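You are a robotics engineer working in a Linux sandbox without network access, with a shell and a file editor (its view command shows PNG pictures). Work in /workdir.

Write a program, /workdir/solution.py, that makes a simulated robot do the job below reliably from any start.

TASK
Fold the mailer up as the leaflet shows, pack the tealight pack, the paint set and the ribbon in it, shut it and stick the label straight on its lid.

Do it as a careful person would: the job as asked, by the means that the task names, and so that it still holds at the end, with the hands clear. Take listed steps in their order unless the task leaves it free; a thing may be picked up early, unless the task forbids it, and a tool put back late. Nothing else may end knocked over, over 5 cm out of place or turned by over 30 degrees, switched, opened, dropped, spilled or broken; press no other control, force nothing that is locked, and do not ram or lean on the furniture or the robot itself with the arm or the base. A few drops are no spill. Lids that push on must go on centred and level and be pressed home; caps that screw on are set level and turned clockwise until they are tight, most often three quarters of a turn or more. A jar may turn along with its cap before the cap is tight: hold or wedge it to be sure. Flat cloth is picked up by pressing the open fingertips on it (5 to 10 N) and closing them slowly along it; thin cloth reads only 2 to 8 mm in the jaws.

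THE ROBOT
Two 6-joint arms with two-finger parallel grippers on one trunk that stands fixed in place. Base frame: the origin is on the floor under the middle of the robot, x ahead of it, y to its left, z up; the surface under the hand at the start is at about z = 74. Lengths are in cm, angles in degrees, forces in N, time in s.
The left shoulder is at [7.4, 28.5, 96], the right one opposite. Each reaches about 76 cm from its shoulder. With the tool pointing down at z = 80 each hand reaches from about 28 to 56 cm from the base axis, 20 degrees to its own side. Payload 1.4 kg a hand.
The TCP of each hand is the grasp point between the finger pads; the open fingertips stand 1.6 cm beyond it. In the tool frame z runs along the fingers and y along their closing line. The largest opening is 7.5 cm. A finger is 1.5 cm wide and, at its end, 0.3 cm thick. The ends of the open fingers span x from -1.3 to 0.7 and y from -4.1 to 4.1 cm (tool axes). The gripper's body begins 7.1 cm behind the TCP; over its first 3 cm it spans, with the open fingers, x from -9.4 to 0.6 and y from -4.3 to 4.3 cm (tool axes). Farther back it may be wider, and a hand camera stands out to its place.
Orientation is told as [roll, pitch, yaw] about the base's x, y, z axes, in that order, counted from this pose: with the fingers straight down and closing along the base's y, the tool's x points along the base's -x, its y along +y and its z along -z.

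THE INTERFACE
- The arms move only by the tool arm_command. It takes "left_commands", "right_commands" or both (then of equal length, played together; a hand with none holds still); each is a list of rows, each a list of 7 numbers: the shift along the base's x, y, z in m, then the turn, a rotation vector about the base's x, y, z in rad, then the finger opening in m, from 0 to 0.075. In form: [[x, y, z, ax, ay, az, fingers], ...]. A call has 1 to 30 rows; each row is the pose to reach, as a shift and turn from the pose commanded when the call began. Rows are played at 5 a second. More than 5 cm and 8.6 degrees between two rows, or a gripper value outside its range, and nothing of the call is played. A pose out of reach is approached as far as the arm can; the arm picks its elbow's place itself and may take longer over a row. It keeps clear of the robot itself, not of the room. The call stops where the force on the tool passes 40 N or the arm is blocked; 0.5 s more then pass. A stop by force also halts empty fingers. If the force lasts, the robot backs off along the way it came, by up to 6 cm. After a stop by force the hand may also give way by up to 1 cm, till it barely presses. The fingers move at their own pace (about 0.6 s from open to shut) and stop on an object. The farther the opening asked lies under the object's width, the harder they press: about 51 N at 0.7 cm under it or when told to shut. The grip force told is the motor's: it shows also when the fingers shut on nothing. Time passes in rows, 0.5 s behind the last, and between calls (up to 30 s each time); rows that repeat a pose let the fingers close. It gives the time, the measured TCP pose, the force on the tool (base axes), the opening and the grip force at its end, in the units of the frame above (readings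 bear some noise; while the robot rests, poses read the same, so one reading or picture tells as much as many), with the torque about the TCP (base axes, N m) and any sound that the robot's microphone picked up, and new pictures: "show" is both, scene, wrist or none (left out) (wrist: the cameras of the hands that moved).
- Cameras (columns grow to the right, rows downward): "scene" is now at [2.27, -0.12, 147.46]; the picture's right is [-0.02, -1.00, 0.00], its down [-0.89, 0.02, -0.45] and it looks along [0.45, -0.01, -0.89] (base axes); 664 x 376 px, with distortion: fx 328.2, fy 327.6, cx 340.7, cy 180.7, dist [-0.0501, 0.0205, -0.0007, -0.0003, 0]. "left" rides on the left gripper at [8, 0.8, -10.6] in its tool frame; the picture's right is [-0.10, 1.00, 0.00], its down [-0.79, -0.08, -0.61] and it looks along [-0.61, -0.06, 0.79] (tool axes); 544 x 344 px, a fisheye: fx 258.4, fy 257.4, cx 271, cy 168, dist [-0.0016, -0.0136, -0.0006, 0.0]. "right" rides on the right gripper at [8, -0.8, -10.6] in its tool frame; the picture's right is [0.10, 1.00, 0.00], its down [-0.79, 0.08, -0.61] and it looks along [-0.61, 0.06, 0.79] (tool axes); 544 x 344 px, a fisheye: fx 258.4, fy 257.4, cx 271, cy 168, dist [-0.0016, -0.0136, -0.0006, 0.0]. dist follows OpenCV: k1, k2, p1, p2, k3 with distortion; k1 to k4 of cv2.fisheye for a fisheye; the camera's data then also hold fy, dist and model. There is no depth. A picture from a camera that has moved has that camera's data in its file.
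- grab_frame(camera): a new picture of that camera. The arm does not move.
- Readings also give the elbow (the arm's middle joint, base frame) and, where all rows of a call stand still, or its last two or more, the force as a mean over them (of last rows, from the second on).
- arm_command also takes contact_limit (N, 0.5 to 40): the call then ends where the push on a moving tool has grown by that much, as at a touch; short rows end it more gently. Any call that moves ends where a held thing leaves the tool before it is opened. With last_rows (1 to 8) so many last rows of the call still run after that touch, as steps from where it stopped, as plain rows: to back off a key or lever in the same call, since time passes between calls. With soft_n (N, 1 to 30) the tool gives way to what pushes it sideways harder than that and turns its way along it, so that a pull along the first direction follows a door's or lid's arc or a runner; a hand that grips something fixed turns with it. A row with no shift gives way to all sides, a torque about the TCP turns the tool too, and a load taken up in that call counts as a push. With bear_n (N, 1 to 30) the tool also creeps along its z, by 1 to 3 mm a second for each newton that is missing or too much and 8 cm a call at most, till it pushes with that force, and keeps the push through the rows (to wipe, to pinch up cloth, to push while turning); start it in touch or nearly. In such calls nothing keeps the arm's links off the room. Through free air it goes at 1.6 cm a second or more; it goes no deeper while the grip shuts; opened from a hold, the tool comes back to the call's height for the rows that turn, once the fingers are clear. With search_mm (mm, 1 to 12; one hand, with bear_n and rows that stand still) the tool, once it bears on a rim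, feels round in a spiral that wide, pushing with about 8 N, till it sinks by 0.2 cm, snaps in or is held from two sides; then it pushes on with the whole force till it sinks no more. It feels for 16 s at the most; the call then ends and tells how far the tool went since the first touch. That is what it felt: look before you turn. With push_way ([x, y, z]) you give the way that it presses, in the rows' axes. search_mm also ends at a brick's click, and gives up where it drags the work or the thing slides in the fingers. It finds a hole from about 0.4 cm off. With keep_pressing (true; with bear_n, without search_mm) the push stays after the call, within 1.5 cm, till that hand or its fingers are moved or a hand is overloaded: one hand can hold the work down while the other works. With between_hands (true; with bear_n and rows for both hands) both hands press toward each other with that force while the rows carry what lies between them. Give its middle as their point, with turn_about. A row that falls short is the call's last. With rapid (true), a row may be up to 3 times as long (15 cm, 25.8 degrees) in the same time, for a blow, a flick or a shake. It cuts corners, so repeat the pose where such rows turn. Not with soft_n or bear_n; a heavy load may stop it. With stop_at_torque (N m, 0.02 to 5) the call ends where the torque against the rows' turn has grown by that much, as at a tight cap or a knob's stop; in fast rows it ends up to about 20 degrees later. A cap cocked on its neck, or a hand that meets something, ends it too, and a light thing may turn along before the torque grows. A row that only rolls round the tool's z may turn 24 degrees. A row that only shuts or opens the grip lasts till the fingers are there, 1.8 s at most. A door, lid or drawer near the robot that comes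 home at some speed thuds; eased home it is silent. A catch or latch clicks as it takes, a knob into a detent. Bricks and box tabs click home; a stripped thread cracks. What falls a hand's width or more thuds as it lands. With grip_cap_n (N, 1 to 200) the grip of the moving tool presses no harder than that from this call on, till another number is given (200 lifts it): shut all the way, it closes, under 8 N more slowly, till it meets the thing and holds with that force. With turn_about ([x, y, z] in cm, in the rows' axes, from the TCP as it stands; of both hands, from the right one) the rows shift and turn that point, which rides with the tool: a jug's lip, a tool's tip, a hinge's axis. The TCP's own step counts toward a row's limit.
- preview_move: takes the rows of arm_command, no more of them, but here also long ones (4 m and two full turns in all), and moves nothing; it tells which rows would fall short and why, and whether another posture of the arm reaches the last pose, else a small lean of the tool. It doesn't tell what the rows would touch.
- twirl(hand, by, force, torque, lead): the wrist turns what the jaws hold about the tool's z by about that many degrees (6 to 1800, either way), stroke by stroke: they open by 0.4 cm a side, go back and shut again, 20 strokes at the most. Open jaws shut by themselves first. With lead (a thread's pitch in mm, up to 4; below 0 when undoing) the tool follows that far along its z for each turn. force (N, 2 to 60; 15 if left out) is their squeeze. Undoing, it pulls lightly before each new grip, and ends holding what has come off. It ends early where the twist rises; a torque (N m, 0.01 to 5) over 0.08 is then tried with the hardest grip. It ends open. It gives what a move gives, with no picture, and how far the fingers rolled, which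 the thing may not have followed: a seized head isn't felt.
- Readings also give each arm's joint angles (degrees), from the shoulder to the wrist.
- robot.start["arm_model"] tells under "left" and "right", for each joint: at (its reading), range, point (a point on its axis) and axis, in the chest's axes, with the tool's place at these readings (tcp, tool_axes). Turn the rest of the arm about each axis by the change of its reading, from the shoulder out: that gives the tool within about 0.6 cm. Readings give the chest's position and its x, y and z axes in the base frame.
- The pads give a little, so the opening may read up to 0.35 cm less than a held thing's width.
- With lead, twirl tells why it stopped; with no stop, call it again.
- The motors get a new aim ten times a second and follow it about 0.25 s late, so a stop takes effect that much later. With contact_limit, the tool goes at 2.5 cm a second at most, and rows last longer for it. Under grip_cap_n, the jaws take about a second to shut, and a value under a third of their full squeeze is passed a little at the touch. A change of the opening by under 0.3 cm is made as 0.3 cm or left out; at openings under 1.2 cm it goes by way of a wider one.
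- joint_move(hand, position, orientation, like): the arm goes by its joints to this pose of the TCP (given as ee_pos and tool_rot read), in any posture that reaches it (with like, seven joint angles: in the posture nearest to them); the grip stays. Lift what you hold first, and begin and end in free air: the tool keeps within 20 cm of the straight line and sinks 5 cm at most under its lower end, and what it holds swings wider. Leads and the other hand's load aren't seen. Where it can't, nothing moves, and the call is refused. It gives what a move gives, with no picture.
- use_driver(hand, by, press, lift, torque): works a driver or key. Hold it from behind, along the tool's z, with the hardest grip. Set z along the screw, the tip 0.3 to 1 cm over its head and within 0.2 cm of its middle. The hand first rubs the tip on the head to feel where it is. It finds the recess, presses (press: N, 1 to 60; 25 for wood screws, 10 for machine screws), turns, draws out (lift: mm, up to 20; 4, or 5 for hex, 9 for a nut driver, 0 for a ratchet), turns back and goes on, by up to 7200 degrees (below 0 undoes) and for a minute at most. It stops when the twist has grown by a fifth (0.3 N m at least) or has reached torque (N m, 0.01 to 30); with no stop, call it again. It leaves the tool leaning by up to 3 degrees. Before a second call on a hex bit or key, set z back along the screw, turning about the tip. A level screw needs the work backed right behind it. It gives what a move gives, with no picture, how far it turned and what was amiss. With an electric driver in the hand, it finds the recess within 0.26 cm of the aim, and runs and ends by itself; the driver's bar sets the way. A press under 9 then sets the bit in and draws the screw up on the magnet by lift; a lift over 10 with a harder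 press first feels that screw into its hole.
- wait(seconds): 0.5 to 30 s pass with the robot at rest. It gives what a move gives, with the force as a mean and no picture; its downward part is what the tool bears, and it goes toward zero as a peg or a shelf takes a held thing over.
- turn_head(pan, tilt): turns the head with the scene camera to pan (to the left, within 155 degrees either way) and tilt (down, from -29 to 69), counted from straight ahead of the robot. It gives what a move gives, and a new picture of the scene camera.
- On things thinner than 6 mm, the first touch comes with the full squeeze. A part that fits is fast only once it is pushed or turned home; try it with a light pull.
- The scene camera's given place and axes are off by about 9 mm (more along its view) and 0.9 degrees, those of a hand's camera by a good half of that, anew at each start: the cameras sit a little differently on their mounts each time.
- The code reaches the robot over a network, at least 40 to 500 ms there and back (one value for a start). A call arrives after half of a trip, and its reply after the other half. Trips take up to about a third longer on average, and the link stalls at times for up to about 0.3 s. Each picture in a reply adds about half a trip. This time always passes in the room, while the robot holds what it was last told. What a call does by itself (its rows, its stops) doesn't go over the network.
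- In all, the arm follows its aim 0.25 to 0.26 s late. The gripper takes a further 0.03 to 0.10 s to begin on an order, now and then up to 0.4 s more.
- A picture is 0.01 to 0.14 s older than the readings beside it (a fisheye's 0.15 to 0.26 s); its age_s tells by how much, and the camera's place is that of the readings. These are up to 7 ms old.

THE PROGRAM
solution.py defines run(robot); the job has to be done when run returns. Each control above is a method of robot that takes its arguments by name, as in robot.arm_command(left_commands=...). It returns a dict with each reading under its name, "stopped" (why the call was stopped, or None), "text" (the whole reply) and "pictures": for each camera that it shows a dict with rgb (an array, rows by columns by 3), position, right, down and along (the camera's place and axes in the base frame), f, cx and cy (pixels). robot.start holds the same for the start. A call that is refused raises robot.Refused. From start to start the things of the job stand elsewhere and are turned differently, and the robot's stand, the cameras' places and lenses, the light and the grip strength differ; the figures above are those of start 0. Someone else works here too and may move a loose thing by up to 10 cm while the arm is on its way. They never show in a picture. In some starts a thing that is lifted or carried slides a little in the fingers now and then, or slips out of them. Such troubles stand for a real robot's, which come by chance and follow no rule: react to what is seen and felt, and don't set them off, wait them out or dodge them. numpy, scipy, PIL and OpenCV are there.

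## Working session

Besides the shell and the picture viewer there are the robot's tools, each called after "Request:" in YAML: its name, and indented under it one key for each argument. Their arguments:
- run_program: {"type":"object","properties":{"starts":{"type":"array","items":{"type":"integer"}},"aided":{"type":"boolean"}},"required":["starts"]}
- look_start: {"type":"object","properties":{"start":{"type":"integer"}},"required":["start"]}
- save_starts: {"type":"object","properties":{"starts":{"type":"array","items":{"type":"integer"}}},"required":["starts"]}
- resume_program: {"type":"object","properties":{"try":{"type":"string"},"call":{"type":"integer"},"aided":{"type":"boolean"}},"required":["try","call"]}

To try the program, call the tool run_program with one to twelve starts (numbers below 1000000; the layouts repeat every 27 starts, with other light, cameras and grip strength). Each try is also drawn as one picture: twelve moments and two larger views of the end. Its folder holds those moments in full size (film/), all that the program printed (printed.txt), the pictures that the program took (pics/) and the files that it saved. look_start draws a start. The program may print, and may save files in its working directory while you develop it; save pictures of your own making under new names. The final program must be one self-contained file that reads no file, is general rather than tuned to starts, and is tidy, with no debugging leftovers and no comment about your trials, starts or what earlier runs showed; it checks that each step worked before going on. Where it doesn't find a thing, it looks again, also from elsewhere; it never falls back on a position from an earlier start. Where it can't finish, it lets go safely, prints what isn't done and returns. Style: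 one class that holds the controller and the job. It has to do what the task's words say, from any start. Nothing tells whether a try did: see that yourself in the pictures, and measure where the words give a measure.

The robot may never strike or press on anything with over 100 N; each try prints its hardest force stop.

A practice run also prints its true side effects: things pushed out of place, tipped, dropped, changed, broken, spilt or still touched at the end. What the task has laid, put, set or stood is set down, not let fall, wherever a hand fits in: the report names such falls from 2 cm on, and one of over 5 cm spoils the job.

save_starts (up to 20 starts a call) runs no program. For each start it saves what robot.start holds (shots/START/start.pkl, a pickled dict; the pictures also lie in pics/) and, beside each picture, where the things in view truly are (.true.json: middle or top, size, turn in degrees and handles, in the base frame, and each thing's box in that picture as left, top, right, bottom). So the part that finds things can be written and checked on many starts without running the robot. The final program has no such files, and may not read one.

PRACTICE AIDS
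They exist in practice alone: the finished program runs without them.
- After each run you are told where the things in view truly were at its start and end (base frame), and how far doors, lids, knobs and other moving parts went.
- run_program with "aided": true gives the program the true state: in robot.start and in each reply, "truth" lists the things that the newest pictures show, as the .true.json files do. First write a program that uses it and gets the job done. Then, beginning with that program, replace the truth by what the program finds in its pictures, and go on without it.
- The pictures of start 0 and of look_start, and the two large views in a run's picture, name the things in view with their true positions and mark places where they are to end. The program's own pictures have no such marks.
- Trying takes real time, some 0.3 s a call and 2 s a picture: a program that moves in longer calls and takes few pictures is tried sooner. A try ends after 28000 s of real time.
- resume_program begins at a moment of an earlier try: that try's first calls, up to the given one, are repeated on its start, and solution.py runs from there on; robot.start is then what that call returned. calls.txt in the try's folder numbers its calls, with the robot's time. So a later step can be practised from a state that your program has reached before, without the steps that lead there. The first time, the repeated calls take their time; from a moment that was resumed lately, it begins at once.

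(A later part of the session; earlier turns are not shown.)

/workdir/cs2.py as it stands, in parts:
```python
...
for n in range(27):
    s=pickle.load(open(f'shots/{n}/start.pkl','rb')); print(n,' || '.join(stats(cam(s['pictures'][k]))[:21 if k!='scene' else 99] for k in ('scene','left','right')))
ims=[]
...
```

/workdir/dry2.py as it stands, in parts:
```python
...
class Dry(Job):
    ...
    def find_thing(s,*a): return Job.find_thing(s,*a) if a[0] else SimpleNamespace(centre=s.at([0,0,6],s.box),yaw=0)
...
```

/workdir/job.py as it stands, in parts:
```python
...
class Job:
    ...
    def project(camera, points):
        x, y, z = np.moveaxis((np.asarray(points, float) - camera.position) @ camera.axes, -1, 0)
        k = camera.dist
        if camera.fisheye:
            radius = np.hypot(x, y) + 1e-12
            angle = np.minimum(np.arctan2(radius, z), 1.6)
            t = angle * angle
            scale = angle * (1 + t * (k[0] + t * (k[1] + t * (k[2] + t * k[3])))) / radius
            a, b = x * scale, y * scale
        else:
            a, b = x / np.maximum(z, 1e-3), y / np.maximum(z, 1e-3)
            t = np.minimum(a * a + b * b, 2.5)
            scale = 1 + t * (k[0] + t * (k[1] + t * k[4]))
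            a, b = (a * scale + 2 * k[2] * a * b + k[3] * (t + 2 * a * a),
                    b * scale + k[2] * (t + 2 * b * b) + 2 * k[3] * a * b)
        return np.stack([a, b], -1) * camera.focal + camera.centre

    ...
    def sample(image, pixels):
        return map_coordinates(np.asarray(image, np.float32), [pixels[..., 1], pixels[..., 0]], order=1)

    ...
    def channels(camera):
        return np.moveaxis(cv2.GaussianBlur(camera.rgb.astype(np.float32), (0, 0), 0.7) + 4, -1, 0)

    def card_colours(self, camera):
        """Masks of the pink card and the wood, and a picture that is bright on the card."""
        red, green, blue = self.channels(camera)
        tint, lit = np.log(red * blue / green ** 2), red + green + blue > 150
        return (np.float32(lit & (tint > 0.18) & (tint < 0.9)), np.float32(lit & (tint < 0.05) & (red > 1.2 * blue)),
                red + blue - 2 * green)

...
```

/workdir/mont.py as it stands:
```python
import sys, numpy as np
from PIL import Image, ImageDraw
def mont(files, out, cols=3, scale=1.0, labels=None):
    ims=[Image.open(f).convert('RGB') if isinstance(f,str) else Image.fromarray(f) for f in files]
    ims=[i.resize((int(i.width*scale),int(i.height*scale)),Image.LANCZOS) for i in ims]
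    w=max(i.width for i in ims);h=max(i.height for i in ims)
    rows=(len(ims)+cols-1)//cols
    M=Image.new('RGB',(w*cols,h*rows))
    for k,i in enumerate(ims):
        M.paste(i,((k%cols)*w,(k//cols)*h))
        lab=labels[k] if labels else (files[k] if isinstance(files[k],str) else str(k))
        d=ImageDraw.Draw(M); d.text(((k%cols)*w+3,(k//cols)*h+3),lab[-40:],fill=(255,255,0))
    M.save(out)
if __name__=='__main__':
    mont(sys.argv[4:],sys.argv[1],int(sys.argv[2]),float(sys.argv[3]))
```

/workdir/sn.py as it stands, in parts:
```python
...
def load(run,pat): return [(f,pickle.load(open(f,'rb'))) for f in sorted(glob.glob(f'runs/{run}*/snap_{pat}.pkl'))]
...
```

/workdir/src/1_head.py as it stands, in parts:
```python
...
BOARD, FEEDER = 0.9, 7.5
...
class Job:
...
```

```bash
cd /workdir; cat src/5_pack.py src/6_lid.py src/7_label.py src/8_job.py; cat hook.py
```

```text
    # ---------------------------------------------------------------- packing

    def grasp(self, name, found):
        """The most upright waypoint within reach that takes the thing across its width, and its lean, or None."""
        away = found.centre - self.arms["right"].points[0]
        ahead, options = atan(away[1], away[0]), []
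        for yaw in [ahead] if name == "ribbon" else [found.yaw, found.yaw + 180]:
            for back in range(26, 47, 4):
                for side in (0, -8, 8):
                    goal = waypoint(found.centre + turn([0, 0, yaw]) @ [-0.4, 0, 0.5 - SIZES[name][2] / 2],
                                    turn([0, 0, yaw]) @ turn([side, 0, 0]) @ rpy(0, -back, 0), min(SIZES[name][1] + 2.4, 7.5))
                    if self.margin("right", goal, beside(goal, 5 * UP)) > 0.7:
                        options.append((back / 2 + abs(side) - cos(yaw - ahead), goal, back))
        return min(options, key=lambda option: option[0])[1:] if options else None

    def pull_nearer(self, name, found):
        """Hooks the fingertips behind the nearer end of a thing that lies too far off and draws it round."""
        away = (found.centre - self.arms["right"].points[0]) * [1, 1, 0]
        away, (length, width, _) = away / np.linalg.norm(away), SIZES[name]
        end = 0 if name == "ribbon" else -0.3 * length * found.rot[:, 0] * np.sign(found.rot[:, 0] @ away)
        over = self.radial("right", found.centre + end + (width / 2 + 2.5) * away + 3.5 * UP)
        if not over:
            raise RuntimeError(f"the {name} is out of reach")
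        self.move(right=[{**over, "free": True}, beside(over, -3.8 * UP, step=1),
                         beside(over, -3.8 * UP - 6 * away, step=1), beside(over, 2 * UP - 6 * away)])

    def pick(self, name):
        """Finds and takes a thing; gives how it lies in the tool and the tool's lean, or None if that failed."""
        found = self.seek("right", name, BOARD, [other for other in PLACES if other != name])
        for _ in range(4):
            plan = self.grasp(name, found)
            if not plan:
                return self.pull_nearer(name, found)
            self.move(step=3.5, rest=2, right=beside(plan[0], 5 * UP, free=True))
            self.settle("right")
            last, found = found, self.find_thing(self.look("right"), name, BOARD)
            if not found or self.in_tray(found.centre):
                return None
            if np.linalg.norm(found.centre - last.centre) < 1.5:
                break
        goal, back = self.grasp(name, found) or plan
        self.move(right=[beside(goal, 3 * UP), {**goal, "step": 1.5}])
        self.move(right=dict(grip=0), rest=5, grip_cap_n=12)
        self.move(right=beside(goal, 5 * UP, grip=0), rest=2)
        if not self.holds(name):
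            return None
        centre = goal["rot"].T @ (found.centre - goal["tip"]) * [1, 0, 1]
        return SimpleNamespace(centre=centre, rot=rpy(0, -back, 0).T, back=back)

    def holds(self, name):
        return abs(self.width("right") - SIZES[name][1]) < 0.6

    def filling(self):
        """The area of what lies in the mailer, as far as the scene camera sees it."""
        self.park("right")
        self.locate("lid")
        camera, (u, v) = self.look(), np.mgrid[-3:5:0.25, -8:8:0.25]
        red, green, _ = self.channels(camera)
        pixels = self.project(camera, self.at(np.stack([u, v, np.full_like(u, 2.2)], -1), self.box))
        return self.sample((red < 1.22 * green) | (red > 2.6 * green), pixels).sum() / 16

    def put(self, name, held):
        """Carries the thing in over the side wall and sets it down on the base, feeling for a way past the walls."""
        v, tilt = PLACES[name]
        rot, gate = lean("right", 0, tilt, min(held.back, 34)), waypoint([-1, -23, 10], lean("right", 0, 0, 26))
        corners = (np.vstack(self.corners(name)) @ held.rot.T + held.centre) @ rot.T
        self.move(step=3, right=backed(beside(self.aim("right"), 3 * UP), 2, free=True))
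        self.approach("right", {**gate, "free": True}, "lid")
        for u in (0.3, -0.7, 1.3):
            if not self.holds(name):
                break
            down = waypoint([u - corners[:, 0].mean(), v - corners[:, 1].mean(), CARD - corners[:, 2].min()], rot)
            above = beside(down, [0, -0.3 * v, 7.5])
            self.work("right", [beside(above, [-1, 0, 1]), above], rest=2)
            self.settle("right")
            self.work("right", [beside(down, [0, -0.08 * v, 2], step=1.5), {**down, "step": 1, "push": -2 * UP}], rest=2)
            if self.where("right")[2] < self.aim("right")["tip"][2] + 2.5:
                wide = SIZES[name][1] + 0.6
                self.work("right", {**down, "grip": wide}, rest=3, grip_cap_n=200)
                self.work("right", [backed(down, 3, grip=wide), waypoint([-2.5, 0.6 * v, 10.5], rot, wide), gate])
                return
        self.work("right", {**gate, "grip": self.arms["right"].grip})
        if self.holds(name):
            raise RuntimeError(f"the {name} doesn't go down into the mailer")

    def pack(self, name):
        before = self.filling()
        for _ in range(5):
            held = self.pick(name)
            if held:
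                self.put(name, held)
            self.move(right=dict(grip=7.5), grip_cap_n=200)
            if self.filling() > before + 7:
                return
        raise RuntimeError(f"the {name} didn't get into the mailer")

    # ---------------------------------------------------------------- shutting the lid

    def lid_grip(self, angle, press=0, **more):
        """The right fingers have the upright lid's edge between them."""
        return waypoint(self.folded("lid", [16.5, -7.1, 0], {"back": 90, "lid": angle}), sideways("right", 60, angle),
                        push=-press * UP, **more)

    def fold_wing(self, hand):
        """Swings a wing round into the jaws and squeezes it flat on the lid, so that it stays at a right angle."""
        side, wing = SIDE[hand], hand + "_wing"

        def push(angle, grip, force=0, radius=3.9):
            rot = turn([0, 0, side * np.interp(angle, [45, 150], [15, 0])]) @ sideways(hand, 62 - 4 * side, 5)
            return self.poke(wing, 17.3, side * (8.62 + radius), {"back": 90, "lid": 5, wing: angle}, rot,
                             np.interp(angle, [0, 90, 150, 180], [0.9, 0.6, 0.4, 0.15]), force, grip, side)

        self.work(hand, [beside(push(-40, 2), [0, 6 * side, 0], free=True), push(-40, 2)])
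        for angle, grip in ((25, 3), (50, 5), (75, 6.5), (100, 6.3), (125, 4.8)):
            self.drive(hand, push(angle, grip, 3 + angle / 125))
        self.work(hand, push(180, 0, 0, 2.4), rest=3)
        self.work(hand, [push(125, 4.4), push(100, 6), push(60, 6.5), beside(push(60, 6.5), [0, 3 * side, 0])])
        self.angles[wing] = 92

    def tuck_grip(self, lid, tuck, back, radius, grip=None, out=50, push=(0, 0, 0)):
        """One left finger lies on the tuck flap; without a given opening, the other lies on the lid's outside."""
        angles, rot = {"back": 90, "lid": lid, "tuck": tuck}, sideways("left", out, back)
        if grip is None:
            normal = np.array([cos(lid), 0, sin(lid)])
            span = self.folded("lid", [15, 0, 0], angles) - self.folded("tuck", [22.95 + radius, 0, -0.3], angles)
            grip = (0.2 + span @ normal) / (rot[:, 1] @ normal)
        return {**self.poke("tuck", 22.95 + radius, 0, angles, rot, 0.3, 0, grip, 1), "push": np.array(push, float)}

    def fold_tuck(self):
        """Bends the tuck flap over in small steps, always pushing square on it, while the right hand holds the lid."""
        behind = self.tuck_grip(6, -35, 0, 4.2, 4)
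        self.work("left", [beside(behind, [0, 13, 0], free=True), behind, self.tuck_grip(6, -5, 10, 3.7, 4)])
        tuck, force = 0, 2.5
        for _ in range(25):
            ahead = tuck + 12
            back, grip = (np.interp(ahead, [10, 40, 70, 100], keys) for keys in ([15, 25, 12, -5], [4, 4, 4.6, 5]))
            push = -(force + ahead / 40) * np.array([cos(ahead + 3), 0, sin(ahead + 3)])
            goal = self.tuck_grip(6, ahead, back, 3.7, grip, push=push)
            self.work(left=beside(goal, self.lid_shift(), push=push), right=dict(push=[-push[0] / 2, 0, -6]), rest=2)
            u, _, z = (self.local(self.where("left")) - goal["rot"][:, 1] * grip / 2 - self.lid_shift()
                       - self.folded("tuck", [22.95, 0, 0], {"back": 90, "lid": 6}))
            tuck = atan(-u, z) - 2
            force += np.clip((ahead - tuck - 2) / 12, -0.6, 0.7)
            if tuck > 98 or not 2 < np.hypot(u, z) < 5.4:
                break
        bent = tuck > 98 and 2 < np.hypot(u, z) < 5.4
        if bent:
            self.work("left", [beside(self.tuck_grip(6, tuck, -8, 3.7), self.lid_shift(), push=-press * UP, rows=4)
                               for tuck, press in ((115, 6), (130, 5), (148, 3.5))], rest=3)
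            self.work("left", [self.tuck_grip(6, 115, -5, 3.8), self.tuck_grip(6, 90, 0, 3.8, 5.5)])
        loose = self.tuck_grip(6, 50, 0, 4.4, 6.5)
        self.work("left", [beside(loose, (0 if bent else 3) * UP), beside(loose, [0, 12, 3])], right=dict(push=-6 * UP))
        return bent

    def lid_shift(self):
        """How far the lid has pushed the right hand aside."""
        return (self.local(self.where("right")) - self.local(self.aim("right")["tip"])) * [1, 1, 0]

    def fold_lid_flaps(self):
        self.locate("lid")
        self.approach("right", beside(self.lid_grip(0, grip=7), [0, -11, 0], free=True), "lid")
        self.work("right", [self.lid_grip(0, grip=7), self.lid_grip(3, grip=5), self.lid_grip(5)], rest=3)
        self.work("right", self.lid_grip(5, 6))
        self.fold_wing("left")
        self.fold_rest()

    def fold_rest(self):
        if not any(self.fold_tuck() for _ in range(3)):
            raise RuntimeError("the tuck flap can't be bent")
        self.angles["tuck"] = 78
        hold = self.pinch("left", 90, station=2)
        clear = beside(hold, [-1.8, 0, 0], grip=5)
        self.work("left", [beside(clear, [-2, 15, 13], free=True), beside(clear, 6 * UP), clear, hold], rest=3)
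        self.work("left", self.pinch("left", 90, 10, station=2))
        self.work("right", self.lid_grip(5, grip=5), rest=2)
        self.work("right", beside(self.lid_grip(5, grip=5), [0, -9, 0]))
        self.fold_wing("right")
        self.work("left", [hold, {**clear, "rows": 4}, beside(clear, 6 * UP)])
        self.stand_by(*HANDS)

    def shut_lid(self):
        """Keeps the tuck flap bent under while the lid swings down behind the front wall, then presses it home."""
        def swing(lid, tuck):
            back, out = lid - np.interp(lid, [6, 45], [16, 30]), np.interp(lid, [6, 45], [50, 35])
            push = np.interp(lid, [20, 50], [-0.8, 0]), 0, np.interp(lid, [20, 60], [-3.4, -2.4])
            return self.tuck_grip(lid, tuck, back, 3.6, out=out, push=push)

        def press(lid, back, grip, force):
            return self.poke("lid", 19.93, 0, {"back": 90, "lid": lid}, sideways("left", 35, back), 0.2, force, grip, -1)

        over = self.tuck_grip(6, 50, 0, 3.8, 6.5)
        self.approach("left", beside(over, [0, 13, 0], free=True), "lid")
        self.work("left", [over, self.tuck_grip(6, 88, -5, 3.5, 5, push=-UP),
                           *(self.tuck_grip(6, tuck, -8, 3.6, push=-2 * UP) for tuck in (110, 128))], rest=2)
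        for lid, tuck in ((25, 130), (45, 132), (55, 132), (65, 132), (75, 128)):
            self.drive("left", swing(lid, tuck), 0.4)
        self.work("left", [{**press(*keys), "rows": 4} for keys in (
            (76, 35, 5, 3), (80, 15, 7.5, 4), (87, 5, 7.5, 6), (90, 5, 7.5, 8))], rest=4)
        self.work("left", [press(90, 5, 7.5, 0), backed(press(90, 5, 7.5, 0), 12)])
        self.stand_by("left")
        self.angles.update(lid=90, tuck=90, left_wing=92, right_wing=92)
        self.locate("lid")

    # ---------------------------------------------------------------- the label

    def peel_label(self):
        """Pinches the corner that stands out of the feeder and peels the label off; tells whether it came."""
        found, corner = self.seek("left", "label", FEEDER), np.array([-2.4, 3.1, 0])

        def go(path, **more):
            self.move(frame=lambda hand: np.r_[found.centre[:2], found.yaw], **more,
                      left=[{**goal, "tip": goal["tip"] + (found.centre[2] - TABLE) * UP} for goal in path])

        def peel(angle, force):
            return waypoint([-1.1 - 1.3 * cos(angle), corner[1], 1.3 * sin(angle)], label_grip(angle), step=0.7,
                            push=force * np.array([-cos(angle), 0, sin(angle)]))

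        near = waypoint(corner + [-6, 2, 5], label_grip(30), 2.4)
        for _ in range(3):
            go([{**near, "free": True}], step=3.5, rest=2)
            last, found = found, self.find_thing(self.look("left"), "label", FEEDER)
            if not found:
                return False
            if np.linalg.norm(found.centre - last.centre) < 1.5:
                break
        frame = [*found.centre[:2], found.yaw]
        pinches = [waypoint(corner, label_grip(dip), 2.4) for dip in range(12, 31, 3)]
        pinch = next((goal for goal in pinches if self.margin("left", self.placed(beside(goal, [-3, 0, FEEDER]), frame)) > 0.5),
                     pinches[-1])
        go([beside(pinch, [-3, 0, 0])], rest=2)
        self.settle("left")
        for back in (0, 0.4, 0.8):
            go([beside(pinch, [-back, 0, 0], step=0.7)], rest=2)
            self.settle("left")
            self.move(left=dict(grip=0), rest=4, grip_cap_n=200)
            if self.width("left") < 0.2:
                break
            self.move(left=dict(grip=2.4), rest=3)
        else:
            go([beside(pinch, [-3, 0, 0]), near])
            return False
        go([peel(30, 1), peel(45, 2)])
        for force in (3, 5, 7, 9):
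            go([peel(65, force)], rest=3)
            if self.where("left")[2] > found.centre[2] + 2.1:
                break
        go([waypoint(corner + [1, 0, 8], label_grip(65), step=0.7), waypoint(corner + [-3, -12, 10], label_grip(45))])
        left = self.find_thing(self.look(), "label", FEEDER)
        return not left or np.linalg.norm(left.centre - found.centre) > 3

    def dabs(self, spots):
        """Waypoints of the right fingertips that press on these spots of the lid, one by one."""
        path = []
        for u, v in spots:
            down = waypoint([u, v, LID_TOP], lean("right", 0, 22, 10), push=-6 * UP)
            path += [beside(down, 0.9 * UP), down, down, beside(down, 0.9 * UP)]
        return path

    def stick_label(self):
        """Lays the label down from its far edge on, holds it there to let go of its corner and presses all of it on."""
        def lay(angle, height=0, **more):
            return waypoint([3.3 - 5.7 * cos(angle), 3.1, LID_TOP + 5.7 * sin(angle) + height], label_grip(30), **more)

        if not any(self.peel_label() for _ in range(4)):
            raise RuntimeError("the label didn't come off the feeder")
        watch = waypoint([0, -11, LID_TOP + 7], lean("right", 0, 22, 10), free=True)
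        self.locate()
        self.approach("left", beside(lay(30, 7), [-2, 6, 0], free=True))
        self.work(left=lay(30, 2, step=1.5), right=watch, rest=3)
        self.settle("left")
        self.arms["left"].held_box = self.frame_for_label(lay(30, 2))
        self.work("left", [lay(30, 1.5, step=1), *(lay(angle, step=0.5) for angle in (30, 20, 11))], rest=2)
        path = self.dabs([(2.2, -3.2), (2.2, -1.1), (2.2, 1.1), (2.2, 3.2), (0, -3.2), (0, -1.1), (1.2, 0.8)])
        self.work("right", beside(path[0], UP))
        self.settle("right")
        self.work("right", path[:-1] + [dict(push=-10 * UP)], rest=2)
        loose = beside(lay(11), [0.3, 0, 0.5], grip=1.6)
        self.work("left", loose, rest=3)
        self.work("left", [*(beside(loose, [-far, 0.4 * far, 0.1 * far], step=0.7) for far in (1.5, 3, 4.5)),
                           beside(loose, [-4, 4, 8], rot=label_grip(55))])
        self.arms["left"].held_box = None
        self.work("right", path[-1:] + self.dabs([(u, v) for u in (2.2, 0, -2.2) for v in (-3.4, -1.1, 1.1, 3.4)]))
        self.work("right", watch)
        self.stand_by(*HANDS)
        self.locate("lid")
        found = self.find_thing(self.look(), "label", LID_TOP)
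        if not found or (abs(self.local(found.centre)[:2]) > [2.2, 4]).any() or abs(found.yaw - self.box[2]) > 10:
            raise RuntimeError("the label isn't straight on the lid")

    def frame_for_label(self, hover):
        """The mailer's frame, shifted and turned against what the label has slid in the left fingers."""
        camera, spin = self.look("right"), turn([0, 0, self.box[2]])
        rot, tip = spin @ turn([0, 36, 0]), self.where("left")
        centre = tip + rot @ [2.4, -3.1, 0]
        ways = np.array([[*0.6 * rot[:, 0], 0, 0, 0], [*0.6 * rot[:, 1], 0, 0, 0], [0, 0, 0, *6 * rot[:, 2]],
                         [*0.2 * rot[:, 2], *-5 * rot[:, 1]]])
        fit = self.fit_thing(camera, "label", self.thing_mask(camera, "label"), centre, rot, ways,
                             np.mgrid[-3:4, -3:4, -4:5, 0:1].reshape(4, -1).T * [1, 1, 1.2, 1])
        if fit.score < 0.6:
            raise RuntimeError("the label isn't in the fingers")
        shift, yaw = (fit.centre - centre) @ rot, turn_of(rot.T @ fit.rot)[2]
        return np.r_[self.at(-shift, self.box)[:2], self.box[2] - yaw]

    # ---------------------------------------------------------------- the job

    def steps(self):
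        return [("find the mailer", self.survey), ("slide", self.slide_blank), ("front", self.fold_front),
                ("rfe", lambda: self.fold_front_ear("right")), ("back", self.fold_back),
                ("rbe", lambda: self.fold_back_ear("right")), ("straight", self.straighten_back), ("rside", lambda: self.fold_side("right")),
                ("change", self.change_hands), ("lfe", lambda: self.fold_front_ear("left")),
                ("lbe", lambda: self.fold_back_ear("left")), ("lside", lambda: self.fold_side("left")),
                ("letgo", self.place_tray), *((name[:3], lambda name=name: self.pack(name)) for name in PLACES),
                ("flaps", self.fold_lid_flaps), ("shut", self.shut_lid), ("label", self.stick_label)]


# ======================================================== development hook
import pickle, sys, time, traceback
np.set_printoptions(suppress=True, linewidth=170, precision=2)
SHORT = {'front wall':'F','back wall':'B','lid':'L','tuck flap':'T','left front ear':'lfe','right front ear':'rfe','left back ear':'lbe','right back ear':'rbe','left outer wall':'lo','right outer wall':'ro','left wall top':'lt','right wall top':'rt','left inner wall':'li','right inner wall':'ri','left lid wing':'lw','right lid wing':'rw'}
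PIV = {'F': (-5.62, 0), 'B': (5.62, 0), 'lo': (0, 9.82), 'ro': (0, -9.82)}
def log(*a):
    with open('log.txt', 'a') as f: print(*a, file=f)
def truebox(truth):
    T = {t['name']: t for t in truth}; m = T.get('mailer')
    if not m: return None
    A = {SHORT[n[7:]]: t for n, t in T.items() if n[7:] in SHORT}
    y = [atan(A[k]['axis'][1], A[k]['axis'][0]) + o for k, o in (('F', -90), ('B', 90), ('L', 90), ('lo', 0), ('ro', 180)) if k in A]
    return np.array([*m['centre'][:2], np.mean([(a + 180) % 360 - 180 for a in y]) if y else (m['yaw'] + 270) % 360 - 180])
class Counted:
    def __init__(s, robot, n=0): s._r = robot; s.n = n; s.notes = []; s.start = robot.start; s.Refused = robot.Refused; s.truth = robot.start.get('truth') or []
    def __getattr__(s, name):
        f = getattr(s._r, name)
        def call(**k):
            o = f(**k); s.n += 1
            if o.get('truth'): s.truth = o['truth']
            s.notes += re.findall('heard:.*', o.get('text', '')) + ([o['stopped'][:90]] if o.get('stopped') else [])
            return o
        return call
class Dev(Job):
    gauge = np.zeros(3); last = {}; known = {}
    def caller(s):
        f = sys._getframe(1)
        while f.f_code.co_name in ('move', 'work', 'play', 'drive', 'settle', 'tell', 'approach', 'look', 'locate', 'stand_by', 'park', '<genexpr>', '<lambda>'): f = f.f_back
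        return f'{f.f_code.co_name}:{f.f_lineno}'
    def tell(s, hands=(), tag=''):
        T = {t['name']: t for t in s.robot.truth}; A = {SHORT[n[7:]]: round(t['now']) for n, t in T.items() if n[7:] in SHORT}
        ch = {k: v for k, v in A.items() if abs(v - s.last.get(k, 0)) > 1.5}; s.last = {**s.last, **ch}; s.known = {**s.known, **A}
        b = truebox(s.robot.truth); box = ''
        if b is not None and s.box is not None:
            d = b - s.gauge - s.box; box = 'd[%.1f,%.1f,%.0f]' % tuple(d) + (' tilt%d' % T['mailer']['tilt'] if T['mailer']['tilt'] > 1 else '')
        H = ' '.join(f"{h[0].upper()}{(s.local(s.where(h)) if s.box is not None else s.where(h)).round(1).tolist()}F{np.array(s.reply[h + '_wrist_force']).round().astype(int).tolist()}g{s.width(h):.1f}/{s.reply[h + '_grip_force']:.0f}".replace(' ', '') for h in hands)
        log(f"[{s.robot.n}] {s.caller()} {tag}", ' '.join(f'{k}={v}' for k, v in ch.items()), '|', box, H, *s.robot.notes); s.robot.notes.clear()
    def play(s, rows, **k):
        try: super().play(rows, **k)
        finally:
            if s.caller()[:6] != 'settle' and sys._getframe(1).f_code.co_name != 'settle': s.tell(list(rows))
        for c in WATCH.get(s.caller().split(':')[0], ()): s.look(c)
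    def move(s, **k):
        P = {h: (k[h] if isinstance(k[h], list) else [k[h]]) for h in HANDS if h in k}
        if s.caller().split(':')[0] not in WATCH: return super().move(**k)
        n = max(map(len, P.values()))
        for i in range(n): super().move(**{**k, **{h: p[i] if i < len(p) else {} for h, p in P.items()}, **({} if i == n - 1 else {'rest': 0})})
    def look(s, name='scene'):
        c = super().look(name)
        pickle.dump(dict(camera=c, box=s.box, angles=s.angles, truth=s.robot.truth, gauge=s.gauge, known=s.known), open(f'snap_{s.robot.n:03d}_{s.caller().split(":")[0]}_{name}.pkl', 'wb'))
        return c
    def fit_mailer(s, camera, loose, reach):
        f = super().fit_mailer(camera, loose, reach); b = truebox(s.robot.truth)
        if f and (loose or abs(f.x[:3] / [1, 1, 4]).max() > .3 or f.wrong > 15 or b is None or abs((f.box - b + s.gauge) / [1, 1, 4]).max() > .3): log('    fit', reach, 'moved', f.x[:3], 'err', f.box - (b - s.gauge) if b is not None else '', {k: round(f.angles[k]) for k in loose}, f.matched, f.wrong)
        if not f: log('    fit none')
        return f
    def calibrate(s, *a):
        ok = super().calibrate(*a); b = truebox(s.robot.truth)
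        if ok and b is not None: s.gauge = b - s.box
        log('calibrated', ok, s.box, 'gauge', s.gauge); return ok
    def filling(s):
        a = super().filling(); log('    filling', a, [(t['name'], s.local(t['centre'] - np.r_[s.gauge[:2], 0]).round(1).tolist(), t['yaw'], t['tilt']) for t in s.robot.truth if t['name'] in PLACES]); return a
    def save(s, name):
        pickle.dump(dict(n=s.robot.n, job={k: v for k, v in s.__dict__.items() if k not in ('robot', 'reply')}), open('ck_' + name + '.pkl', 'wb'))
        log(f"== {name} call {s.robot.n} t={s.reply['time_s']:.0f} cpu={time.process_time():.0f}", s.box, ' '.join(f'{k}={v}' for k, v in s.known.items() if abs(v) > 2))
def run(robot):
    j = Dev(Counted(robot))
    try:
        if RESUME:
            st = pickle.load(open(RESUME[0], 'rb')); j.__dict__.update(st['job']); j.robot.n = st['n']; fix(j)
        steps = j.steps(); names = [n for n, _ in steps]
        for name, step in steps[names.index(RESUME[1]) if RESUME else 0:]:
            j.save(name.replace(' ', '_'))
            if name == UNTIL: break
            step()
        else: j.save('end')
        extra(j)
    except Exception:
        log('FAILED', [f'{f.name}:{f.lineno}' for f in traceback.extract_tb(sys.exc_info()[2])], repr(sys.exc_info()[1]))
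        try: j.look()
        except Exception: pass
RESUME = None; UNTIL = None; WATCH = {}
def extra(j): pass
def fix(j): pass
```

```bash
cd /workdir; cat exp_label.py; cat ed.py; cat geo2.py; cat lg.sh; cat sn.py
```

```text
def exp(robot):
    j = Pack(robot, '/workdir/st/labelnear.pkl'); j.show = ['left']
    def lab(tag, *cams):
        j.snap(tag, *cams); t = [t for t in j.robot.truth if t['name'] == 'label']; print('    ', [[j.local(a['centre']), a['yaw'], a['tilt'], a['foot_top_z']] for a in t])
    def R(yaw, dip, az=-35):
        z = np.array([cos(az), sin(az), 0]); x = np.array([sin(az), -cos(az), 0]); return turn([0, 0, yaw]) @ turn([0, dip, 0]) @ np.array([x, np.cross(z, x), z]).T
    c = np.array([54.5, 31, 81.5]); G = np.array([-2.3, 3.1, 0]); tip = c + G - [0, 0, .1]
    j.move(left=[dict(tip=tip - [3, 0, 0], rot=R(0, 10), grip=2.4), dict(tip=tip, step=1)], rest=2); j.settle('left')
    j.move(left=dict(grip=0), rest=4, grip_cap_n=200); lab('shut', 'left'); held = j.where('left')[0] - c; print(held)
    P = lambda a, f: dict(tip=c + [-1.1 - 1.3 * cos(a), G[1], 1.3 * sin(a)], rot=R(0, a), step=.7, push=[-f * cos(a), 0, f * sin(a)])
    j.move(left=[P(25, 1), P(45, 2), P(65, 3)], rest=2); j.tell('p')
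    for f in (5, 7, 9):
        j.move(left=P(65, f), rest=3); j.tell('p%d' % f)
        if j.where('left')[0][2] > 83.6: break
    j.move(left=dict(tip=tip + [1, 0, 8], push=[0, 0, 0], step=.7), rest=2); lab('up', 'left')
    n = 3.3 - held[0]; TOP = 6.6
    Q = lambda a, dz=0, **k: dict(tip=j.at([3.3 - n * cos(a), held[1], TOP + n * sin(a) + dz]), rot=R(j.box[2], 30), **k)
    dab = lambda u, v, dz=0, f=0, **k: dict(tip=j.at([u, v, TOP + dz]), rot=j.lean('right', 0, 22, 10), push=[0, 0, -f], grip=0, **k)
    j.move(left=Q(30, 4, free=1), right=dab(2.2, -12, 8, free=1), rest=3); j.move(left=Q(30, 1.5, step=1), rest=2); j.settle('left'); lab('over', 'scene', 'right'); j.save('labelover')
    j.move(left=[Q(a, step=.5) for a in (30, 20, 11)], rest=2); lab('laid', 'scene', 'right'); j.show = HANDS
    j.move(right=dab(2.2, -3, 1.5)); j.settle('right')
    path = []
    for u, v in ((2.2, -3.2), (2.2, -1.1), (2.2, 1.1), (2.2, 3.2), (0, -3.2), (0, -1.1), (1.2, .8)): path += [dab(u, v, .9), dab(u, v, 0, 6), dab(u, v, 0, 6), dab(u, v, .9)]
    j.move(right=path[:-1] + [dab(1.2, .8, 0, 10)], rest=2); lab('held', 'scene', 'right')
    w = Q(11); j.move(left={**w, 'tip': w['tip'] - .6 * w['rot'][:, 1] * np.sign(-w['rot'][2, 1]), 'grip': 1.6}, rest=3); lab('open', 'left')
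    for d in (1.5, 3, 6): j.move(left=dict(tip=w['tip'] + j.V([-d, .4 * d, .6 + .1 * d]), step=.7), rest=2); lab('back', 'left')
    j.move(left=dict(tip=[30, 36, 96], rot=rpy(0, 0, 0), free=1), right=dab(1.2, .8, 1)); lab('free', 'scene')
    path = []
    for u in (2.2, 0, -2.2):
        for v in (-3.4, -1.1, 1.1, 3.4): path += [dab(u, v, .9), dab(u, v, 0, 6), dab(u, v, 0, 6), dab(u, v, .9)]
    j.move(right=path + [dab(-4, -16, 12)]); lab('done', 'scene', 'right'); j.save('done')
import glob
def rep(old,new,count=1):
    hits=[p for p in sorted(glob.glob('/workdir/src/*.py')) if old in open(p).read()]
    assert len(hits)==1 and open(hits[0]).read().count(old)==count, (len(hits),old[:70])
    s=open(hits[0]).read(); open(hits[0],'w').write(s.replace(old,new))
def method(name,new):
    import re
    for p in sorted(glob.glob('/workdir/src/*.py')):
        s=open(p).read(); m=re.search(r'(    @staticmethod\n)?    def %s\(.*?\n(?=\n    (def |@|# ---)|\n*\Z)'%name,s,re.S)
        if m: open(p,'w').write(s[:m.start()]+(new.strip('\n')+'\n' if new else '')+s[m.end()+(0 if new else 1):]); return
    raise KeyError(name)
"""clearances in the mailer frame for the new job"""
from dry2 import *
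from scipy.spatial import ConvexHull
src=open('geo.py').read(); exec(src[src.index('FZ='):src.index('def local(')].replace('PANELS[name][3]','PANELS[name][2]'))
def pts(hand,g):
    c,lab=cloud(hand,g.get('grip',0)); return c@g['rot'].T+g['tip'],lab
def clear(hand,g,A,lim=.8,roll=None):
    p,lab=pts(hand,g); s=''
    if p[:,2].min()<lim: s+=f" table:{lab[p[:,2].argmin()]}={p[:,2].min():.1f}"
    if roll: p=(p-[0,roll[1],0])@turn([-np.sign(roll[1])*roll[0],0,0])+[0,roll[1],0]
    for n in PANELS:
        d=pdist(n,A,p)
        for l in sorted(set(lab[d<lim])): s+=f" {n}:{l}={d[lab==l].min():.1f}"
    return s
J=Dry([40,0,0])
def marg(hand,g,boxes=((40,-3,0),(38,-3,0),(40,7,0),(38,7,0))):
    return ' '.join('%.1f'%J.margin(hand,J.placed(g,b)) for b in boxes)
#!/bin/sh
# lg.sh RUNDIR [from-call] : log from a call on
awk -v n=${2:-40} '/^\[/{c=substr($1,2)+0} c>=n{print}' runs/$1*/log.txt | cut -c1-${3:-190}
"""sn.py 'run glob' 'snap glob' scale cols: montage of snaps"""
import sys,glob,pickle,numpy as np
from mont import mont
def load(run,pat): return [(f,pickle.load(open(f,'rb'))) for f in sorted(glob.glob(f'runs/{run}*/snap_{pat}.pkl'))]
if __name__=='__main__':
    S=load(sys.argv[1],sys.argv[2]); sc=float(sys.argv[3])
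    mont([np.ascontiguousarray(d['camera'].rgb[::-1,::-1]) if d['camera'].fisheye else d['camera'].rgb for f,d in S],'view/'+(sys.argv[5] if len(sys.argv)>5 else 'a')+'.png',int(sys.argv[4]),sc,[f[5:-4].replace('/snap','') for f,d in S])
```

```bash
cd /workdir; ls runs/084*/snap_34*; cat t5.py; python3 sn.py 084 '34[2-5]*' 1 2
```

```text
runs/084_start5/snap_342_shut_lid_scene.pkl
runs/084_start5/snap_343_seek_scene.pkl
runs/084_start5/snap_345_seek_left.pkl
runs/084_start5/snap_346_run_scene.pkl
from dry2 import *
from sn import load
from mont import mont
import sys
S=load(sys.argv[1],sys.argv[2]); name=sys.argv[3]; j=Dry([40,0,0]); ims=[];T=[]
for f,d in S:
    c=d['camera']; j.box=d['box']; m=j.thing_mask(c,name); F=Job.find_thing(j,c,name,FEEDER if name=='label' else BOARD)
    im=c.rgb.copy(); im[m>0]=(im[m>0]*.3+np.array([0,0,255])*.7).astype(np.uint8)
    t=[t for t in d['truth'] if t['name']==name]
    print(f[-22:],F and (F.centre.round(1),round(F.yaw),round(F.score,2)),t and (np.array(t[0]['centre'])-np.r_[d['gauge'][:2],0]).round(1))
    if F:
        for ring in j.project(c,j.corners(name)@F.rot.T+F.centre): cv2.polylines(im,[np.int32(ring)],1,(0,255,0))
    ims+=[np.ascontiguousarray(a[::-1,::-1]) if c.fisheye and 0 else a for a in ([c.rgb,im] if len(sys.argv)>4 else [im])]; T+=[f[-22:]]*(2 if len(sys.argv)>4 else 1)
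mont(ims,'view/a.png',2 if len(ims)<5 else 3,1 if len(ims)<5 else .8,T)
```

View /workdir/view/a.png

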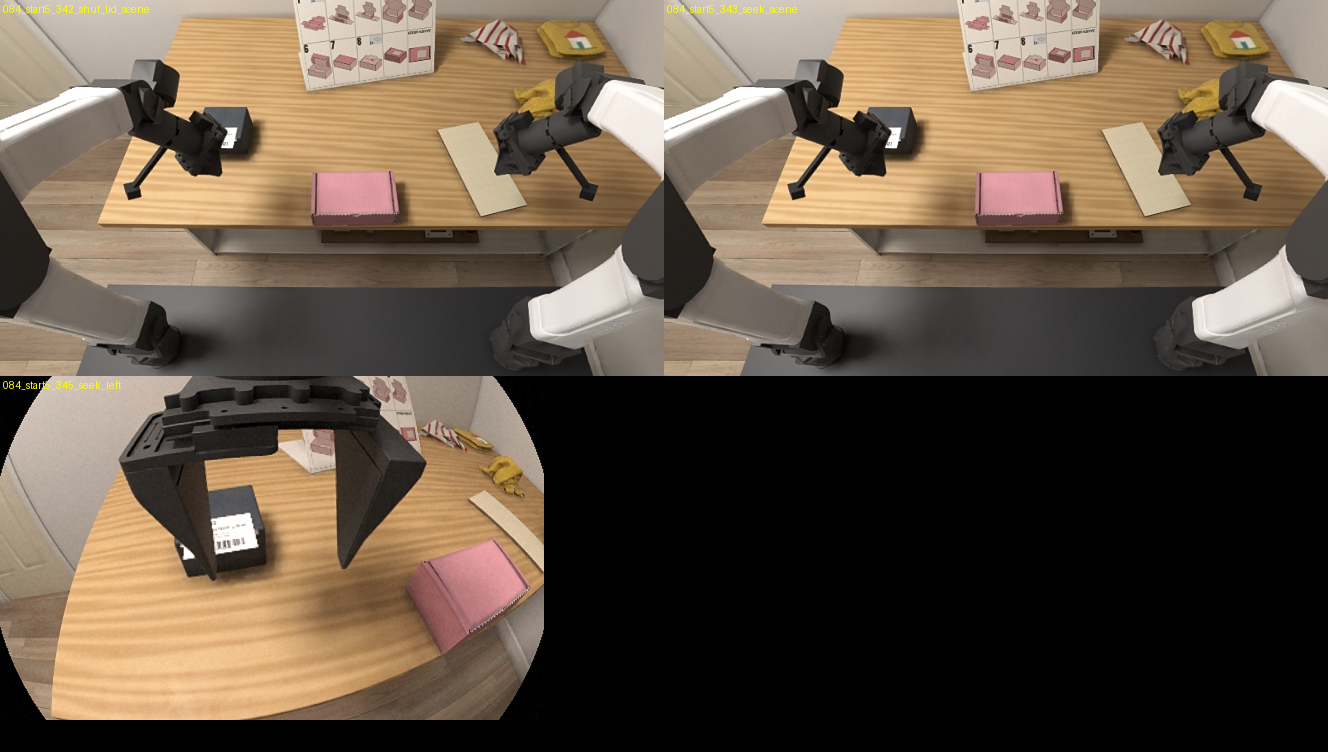

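```bash
cd /workdir; cat t4.py; echo ----; cat dry2.py | head -40; ls shots | head -40 | tr '\n' ' '; ls shots/5 shots/5/pics; ls runs | tail -12 | tr '\n' ' '
```

```text
from geo2 import *
hold = J.pinch("left", 90, station=2); cl = beside(hold, [-1.8, 0, 0], grip=5)
A=dict(front=90,back=90,lid=6,tuck=80,left_wing=92,left_outer=90,left_top=90,left_inner=90,left_front_ear=90,left_back_ear=90)
for g in (hold,cl,beside(cl,3*UP),beside(cl,6*UP),beside(cl,[-1,7,9])): print(clear('left',g,A,1.2),marg('left',g))
----
from job import *
import pickle,sys
class Rob:
    start=pickle.load(open('shots/5/start.pkl','rb'))
class Dry(Job):
    def __init__(s,box):
        super().__init__(Rob); s.box=np.array(box,float); s.M={}; s.w=.3; s.low={}
    def play(s,rows,**k): pass
    def locate(s,*a): return 0
    def settle(s,h): pass
    def width(s,h): return getattr(s,'w',7.5)
    def where(s,h): return s.aim(h)['tip']
    def choose_place(s,*a): s.park(*HANDS); return s.box
    def leg(s,arm,goal,step):
        tip,rot=s.true_pose(arm,arm.q); m=s.ik(arm,goal.get('tip',tip),goal.get('rot',rot))[1]
        f=sys._getframe(1)
        while f.f_code.co_name in('add_rows','move','work','drive','approach'): f=f.f_back
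        k=f.f_code.co_name+':'+arm.hand[0]; s.M[k]=min(s.M.get(k,(99,0)),(m,f.f_lineno))
        first,last=arm.q,s.ik(arm,goal.get('tip',tip),goal.get('rot',rot))[0]
        return 1,lambda p:last
    def frame_for_label(s,h): return s.box
    def peel_label(s): return True
    def find_thing(s,*a): return Job.find_thing(s,*a) if a[0] else SimpleNamespace(centre=s.at([0,0,6],s.box),yaw=0)
    def look(s,*a): pass
    def holds(s,n): return True
    clicks=property(lambda s:2,lambda s,v:None)
    def follow_slide(s,*a): pass
def phase(j,n):
    j.park(*HANDS)
    if n==0:
        h="right" if j.box[1]>3 else "left"; j.stand_by(*HANDS); j.lift_front_edge(h); j.bend_front(h); j.hold_front(); j.fold_front_ear('right'); j.fold_back(); j.fold_back_ear('right'); j.fold_side('right')
    if n==1: j.w=.8; j.carry_tray(j.box); j.fold_front_ear('left'); j.fold_back_ear('left'); j.fold_side('left'); j.let_go_of_tray()
    if n==2:
        for name in PLACES:
            for back in (26,34): j.put(name,SimpleNamespace(centre=rpy(0,-back,0).T@[.4,0,.5],rot=rpy(0,-back,0).T,back=back))
        j.angles['front']=90; j.fold_lid_flaps(); j.shut_lid(); j.stick_label()
if __name__=='__main__':
  for n in range(3):
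    print('phase',n)
    for x in (36,38,40,42,44):
0 1 10 11 12 13 14 15 16 17 18 19 2 20 21 22 23 24 25 26 3 4 5 6 7 8 9 shots/5:
pics
start.pkl

shots/5/pics:
000_left.json
000_left.png
000_left.true.json
000_right.json
000_right.png
000_right.true.json
000_scene.json
000_scene.png
000_scene.true.json
073_start5 074_start5 075_start5 076_start5 077_start5 078_start5 079_start5 080_start5 081_start5 082_start5 083_start5 084_start5 
```

```bash
cd /workdir; cat > t7.py <<'E'
"""all candidates with surroundings features on saved starts"""
from dry2 import *
import json,glob
def cam(st):
    shot=st['pictures']['scene']; axes=Rotation.from_matrix(np.array([shot["right"], shot["down"], shot["along"]]).T).as_matrix()
    return SimpleNamespace(rgb=shot["rgb"], position=np.array(shot["position"]), axes=axes, dist=shot["dist"],fisheye=False, focal=np.array([shot["f"], shot["fy"]]),centre=np.array([shot["cx"], shot["cy"]]))
class C(Dry):
    def fit_thing(s,*a,**k):
        f=super().fit_thing(*a,**k); s.fits.append(f); return f
j=C([40,0,0])
def feats(c,name,f):
    r,g,b=j.channels(c); light=np.median(g[j.card_colours(c)[1]>0])
    if name=='label':
        p=j.project(c,np.array([[x,y,0] for x in (5,7,9) for y in (-3,0,3)])@f.rot.T+f.centre); return 'dark %.2f'%np.median(j.sample(r,p)/light)
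    p=j.project(c,np.array([[x,y,1] for x in (-3,-1.5,0,1.5,3) for y in (-1,0,1)])@f.rot.T+f.centre)
    return 'b/r %.2f g/l %.2f'%(np.median(j.sample(b/r,p)),np.median(j.sample(g,p))/light)
def report(tag,c,truth):
  for name in sys.argv[1:2]:
    j.fits=[]; Job.find_thing(j,c,name,FEEDER if name=='label' else BOARD); t=[t for t in truth if t['name']==name]
    print(tag,' | '.join('%s s%.2f %s'%('OK' if t and np.linalg.norm((f.centre-t[0]['centre'])[:2])<4 else 'xx%s'%f.centre[:2].round(),f.score,feats(c,name,f)) for f in j.fits if f.score>.35))
if len(sys.argv)>2:
    from sn import load
    for f,d in load(sys.argv[2],sys.argv[3]): report(f[5:8]+f[-22:],d['camera'],d['truth'])
else:
  for n in range(27):
    t=json.load(open(f'shots/{n}/pics/000_scene.true.json')); t=t if isinstance(t,list) else t.get('things',t)
    report(n,cam(pickle.load(open(f'shots/{n}/start.pkl','rb'))),t)
E
python3 t7.py 'tealight pack'; python3 t7.py 'tealight pack' 081 '*seek*';python3 t7.py 'tealight pack' 081 '*pick*'; python3 t7.py label 084 '34[2-5]*'
```

```text
0 
1 
2 
3 
4 
5 
6 
7 
8 
9 
10 
11 
12 
13 
14 
15 xx[ 64. -60.] s0.54 b/r 0.94 g/l 1.77
16 
17 
18 OK s0.39 b/r 0.84 g/l 1.39
19 OK s0.36 b/r 0.86 g/l 1.38 | xx[ 53. -61.] s0.49 b/r 0.95 g/l 0.42
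20 
21 
22 
23 
24 xx[ 55. -50.] s0.46 b/r 0.98 g/l 1.59
25 
26 
081nap_192_seek_scene.pkl 
081nap_194_seek_right.pkl xx[ 64. -67.] s0.49 b/r 0.52 g/l 0.71
081nap_200_seek_scene.pkl 
081nap_202_seek_right.pkl xx[ 64. -68.] s0.50 b/r 0.51 g/l 0.73
081nap_208_seek_scene.pkl 
081nap_210_seek_right.pkl xx[ 64. -68.] s0.44 b/r 0.52 g/l 0.74
081nap_212_seek_right.pkl 
081nap_214_seek_right.pkl OK s0.65 b/r 0.78 g/l 0.97
081nap_240_seek_scene.pkl 
081nap_242_seek_right.pkl xx[ 64. -68.] s0.52 b/r 0.52 g/l 0.68
081nap_265_seek_scene.pkl 
081nap_267_seek_right.pkl 
081nap_219_pick_right.pkl OK s0.77 b/r 0.85 g/l 1.53
081nap_246_pick_right.pkl xx[ 65. -67.] s0.71 b/r 0.53 g/l 0.83 | xx[ 78. -59.] s0.50 b/r 0.48 g/l 0.89
081nap_269_pick_right.pkl 
084342_shut_lid_scene.pkl xx[ 57. -77.] s0.66 dark 1.77
084nap_343_seek_scene.pkl xx[ 57. -77.] s0.66 dark 1.77
084snap_345_seek_left.pkl xx[28. -4.] s0.52 dark 1.29 | OK s0.73 dark 1.34 | OK s0.60 dark 0.58
```

```bash
cd /workdir; python3 - <<'E'
from sn import *
S=sum([load('081',p) for p in ('192*','194*','212*','214*','219*','246*')],[])
mont([np.ascontiguousarray(d['camera'].rgb[::-1,::-1]) if d['camera'].fisheye else d['camera'].rgb for f,d in S],'view/a.png',3,0.85,[f[-22:] for f,d in S])
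for t in S[0][1]['truth']:
    if 'mailer' not in t['name']: print(t['name'],t['centre'],t.get('size'),t.get('yaw'))
E
```

```text
tealight pack [42.2, -40.5, 75.9] [8.2, 4.2, 2.0] -73.0
paint set [50.9, -38.3, 75.9] [8.8, 3.2, 2.0] -80.0
ribbon [59.6, -36.1, 75.8] [5.2, 5.2, 1.8] -76.0
label [54.5, 31.0, 81.5] [9.0, 6.6, 0.0] -90.0
project board [50.9, -38.3, 74.4] [13.0, 28.0, 0.9] -76.0
label feeder [59.5, 31.0, 77.7] [12.0, 11.8, 7.5] -90.0
```

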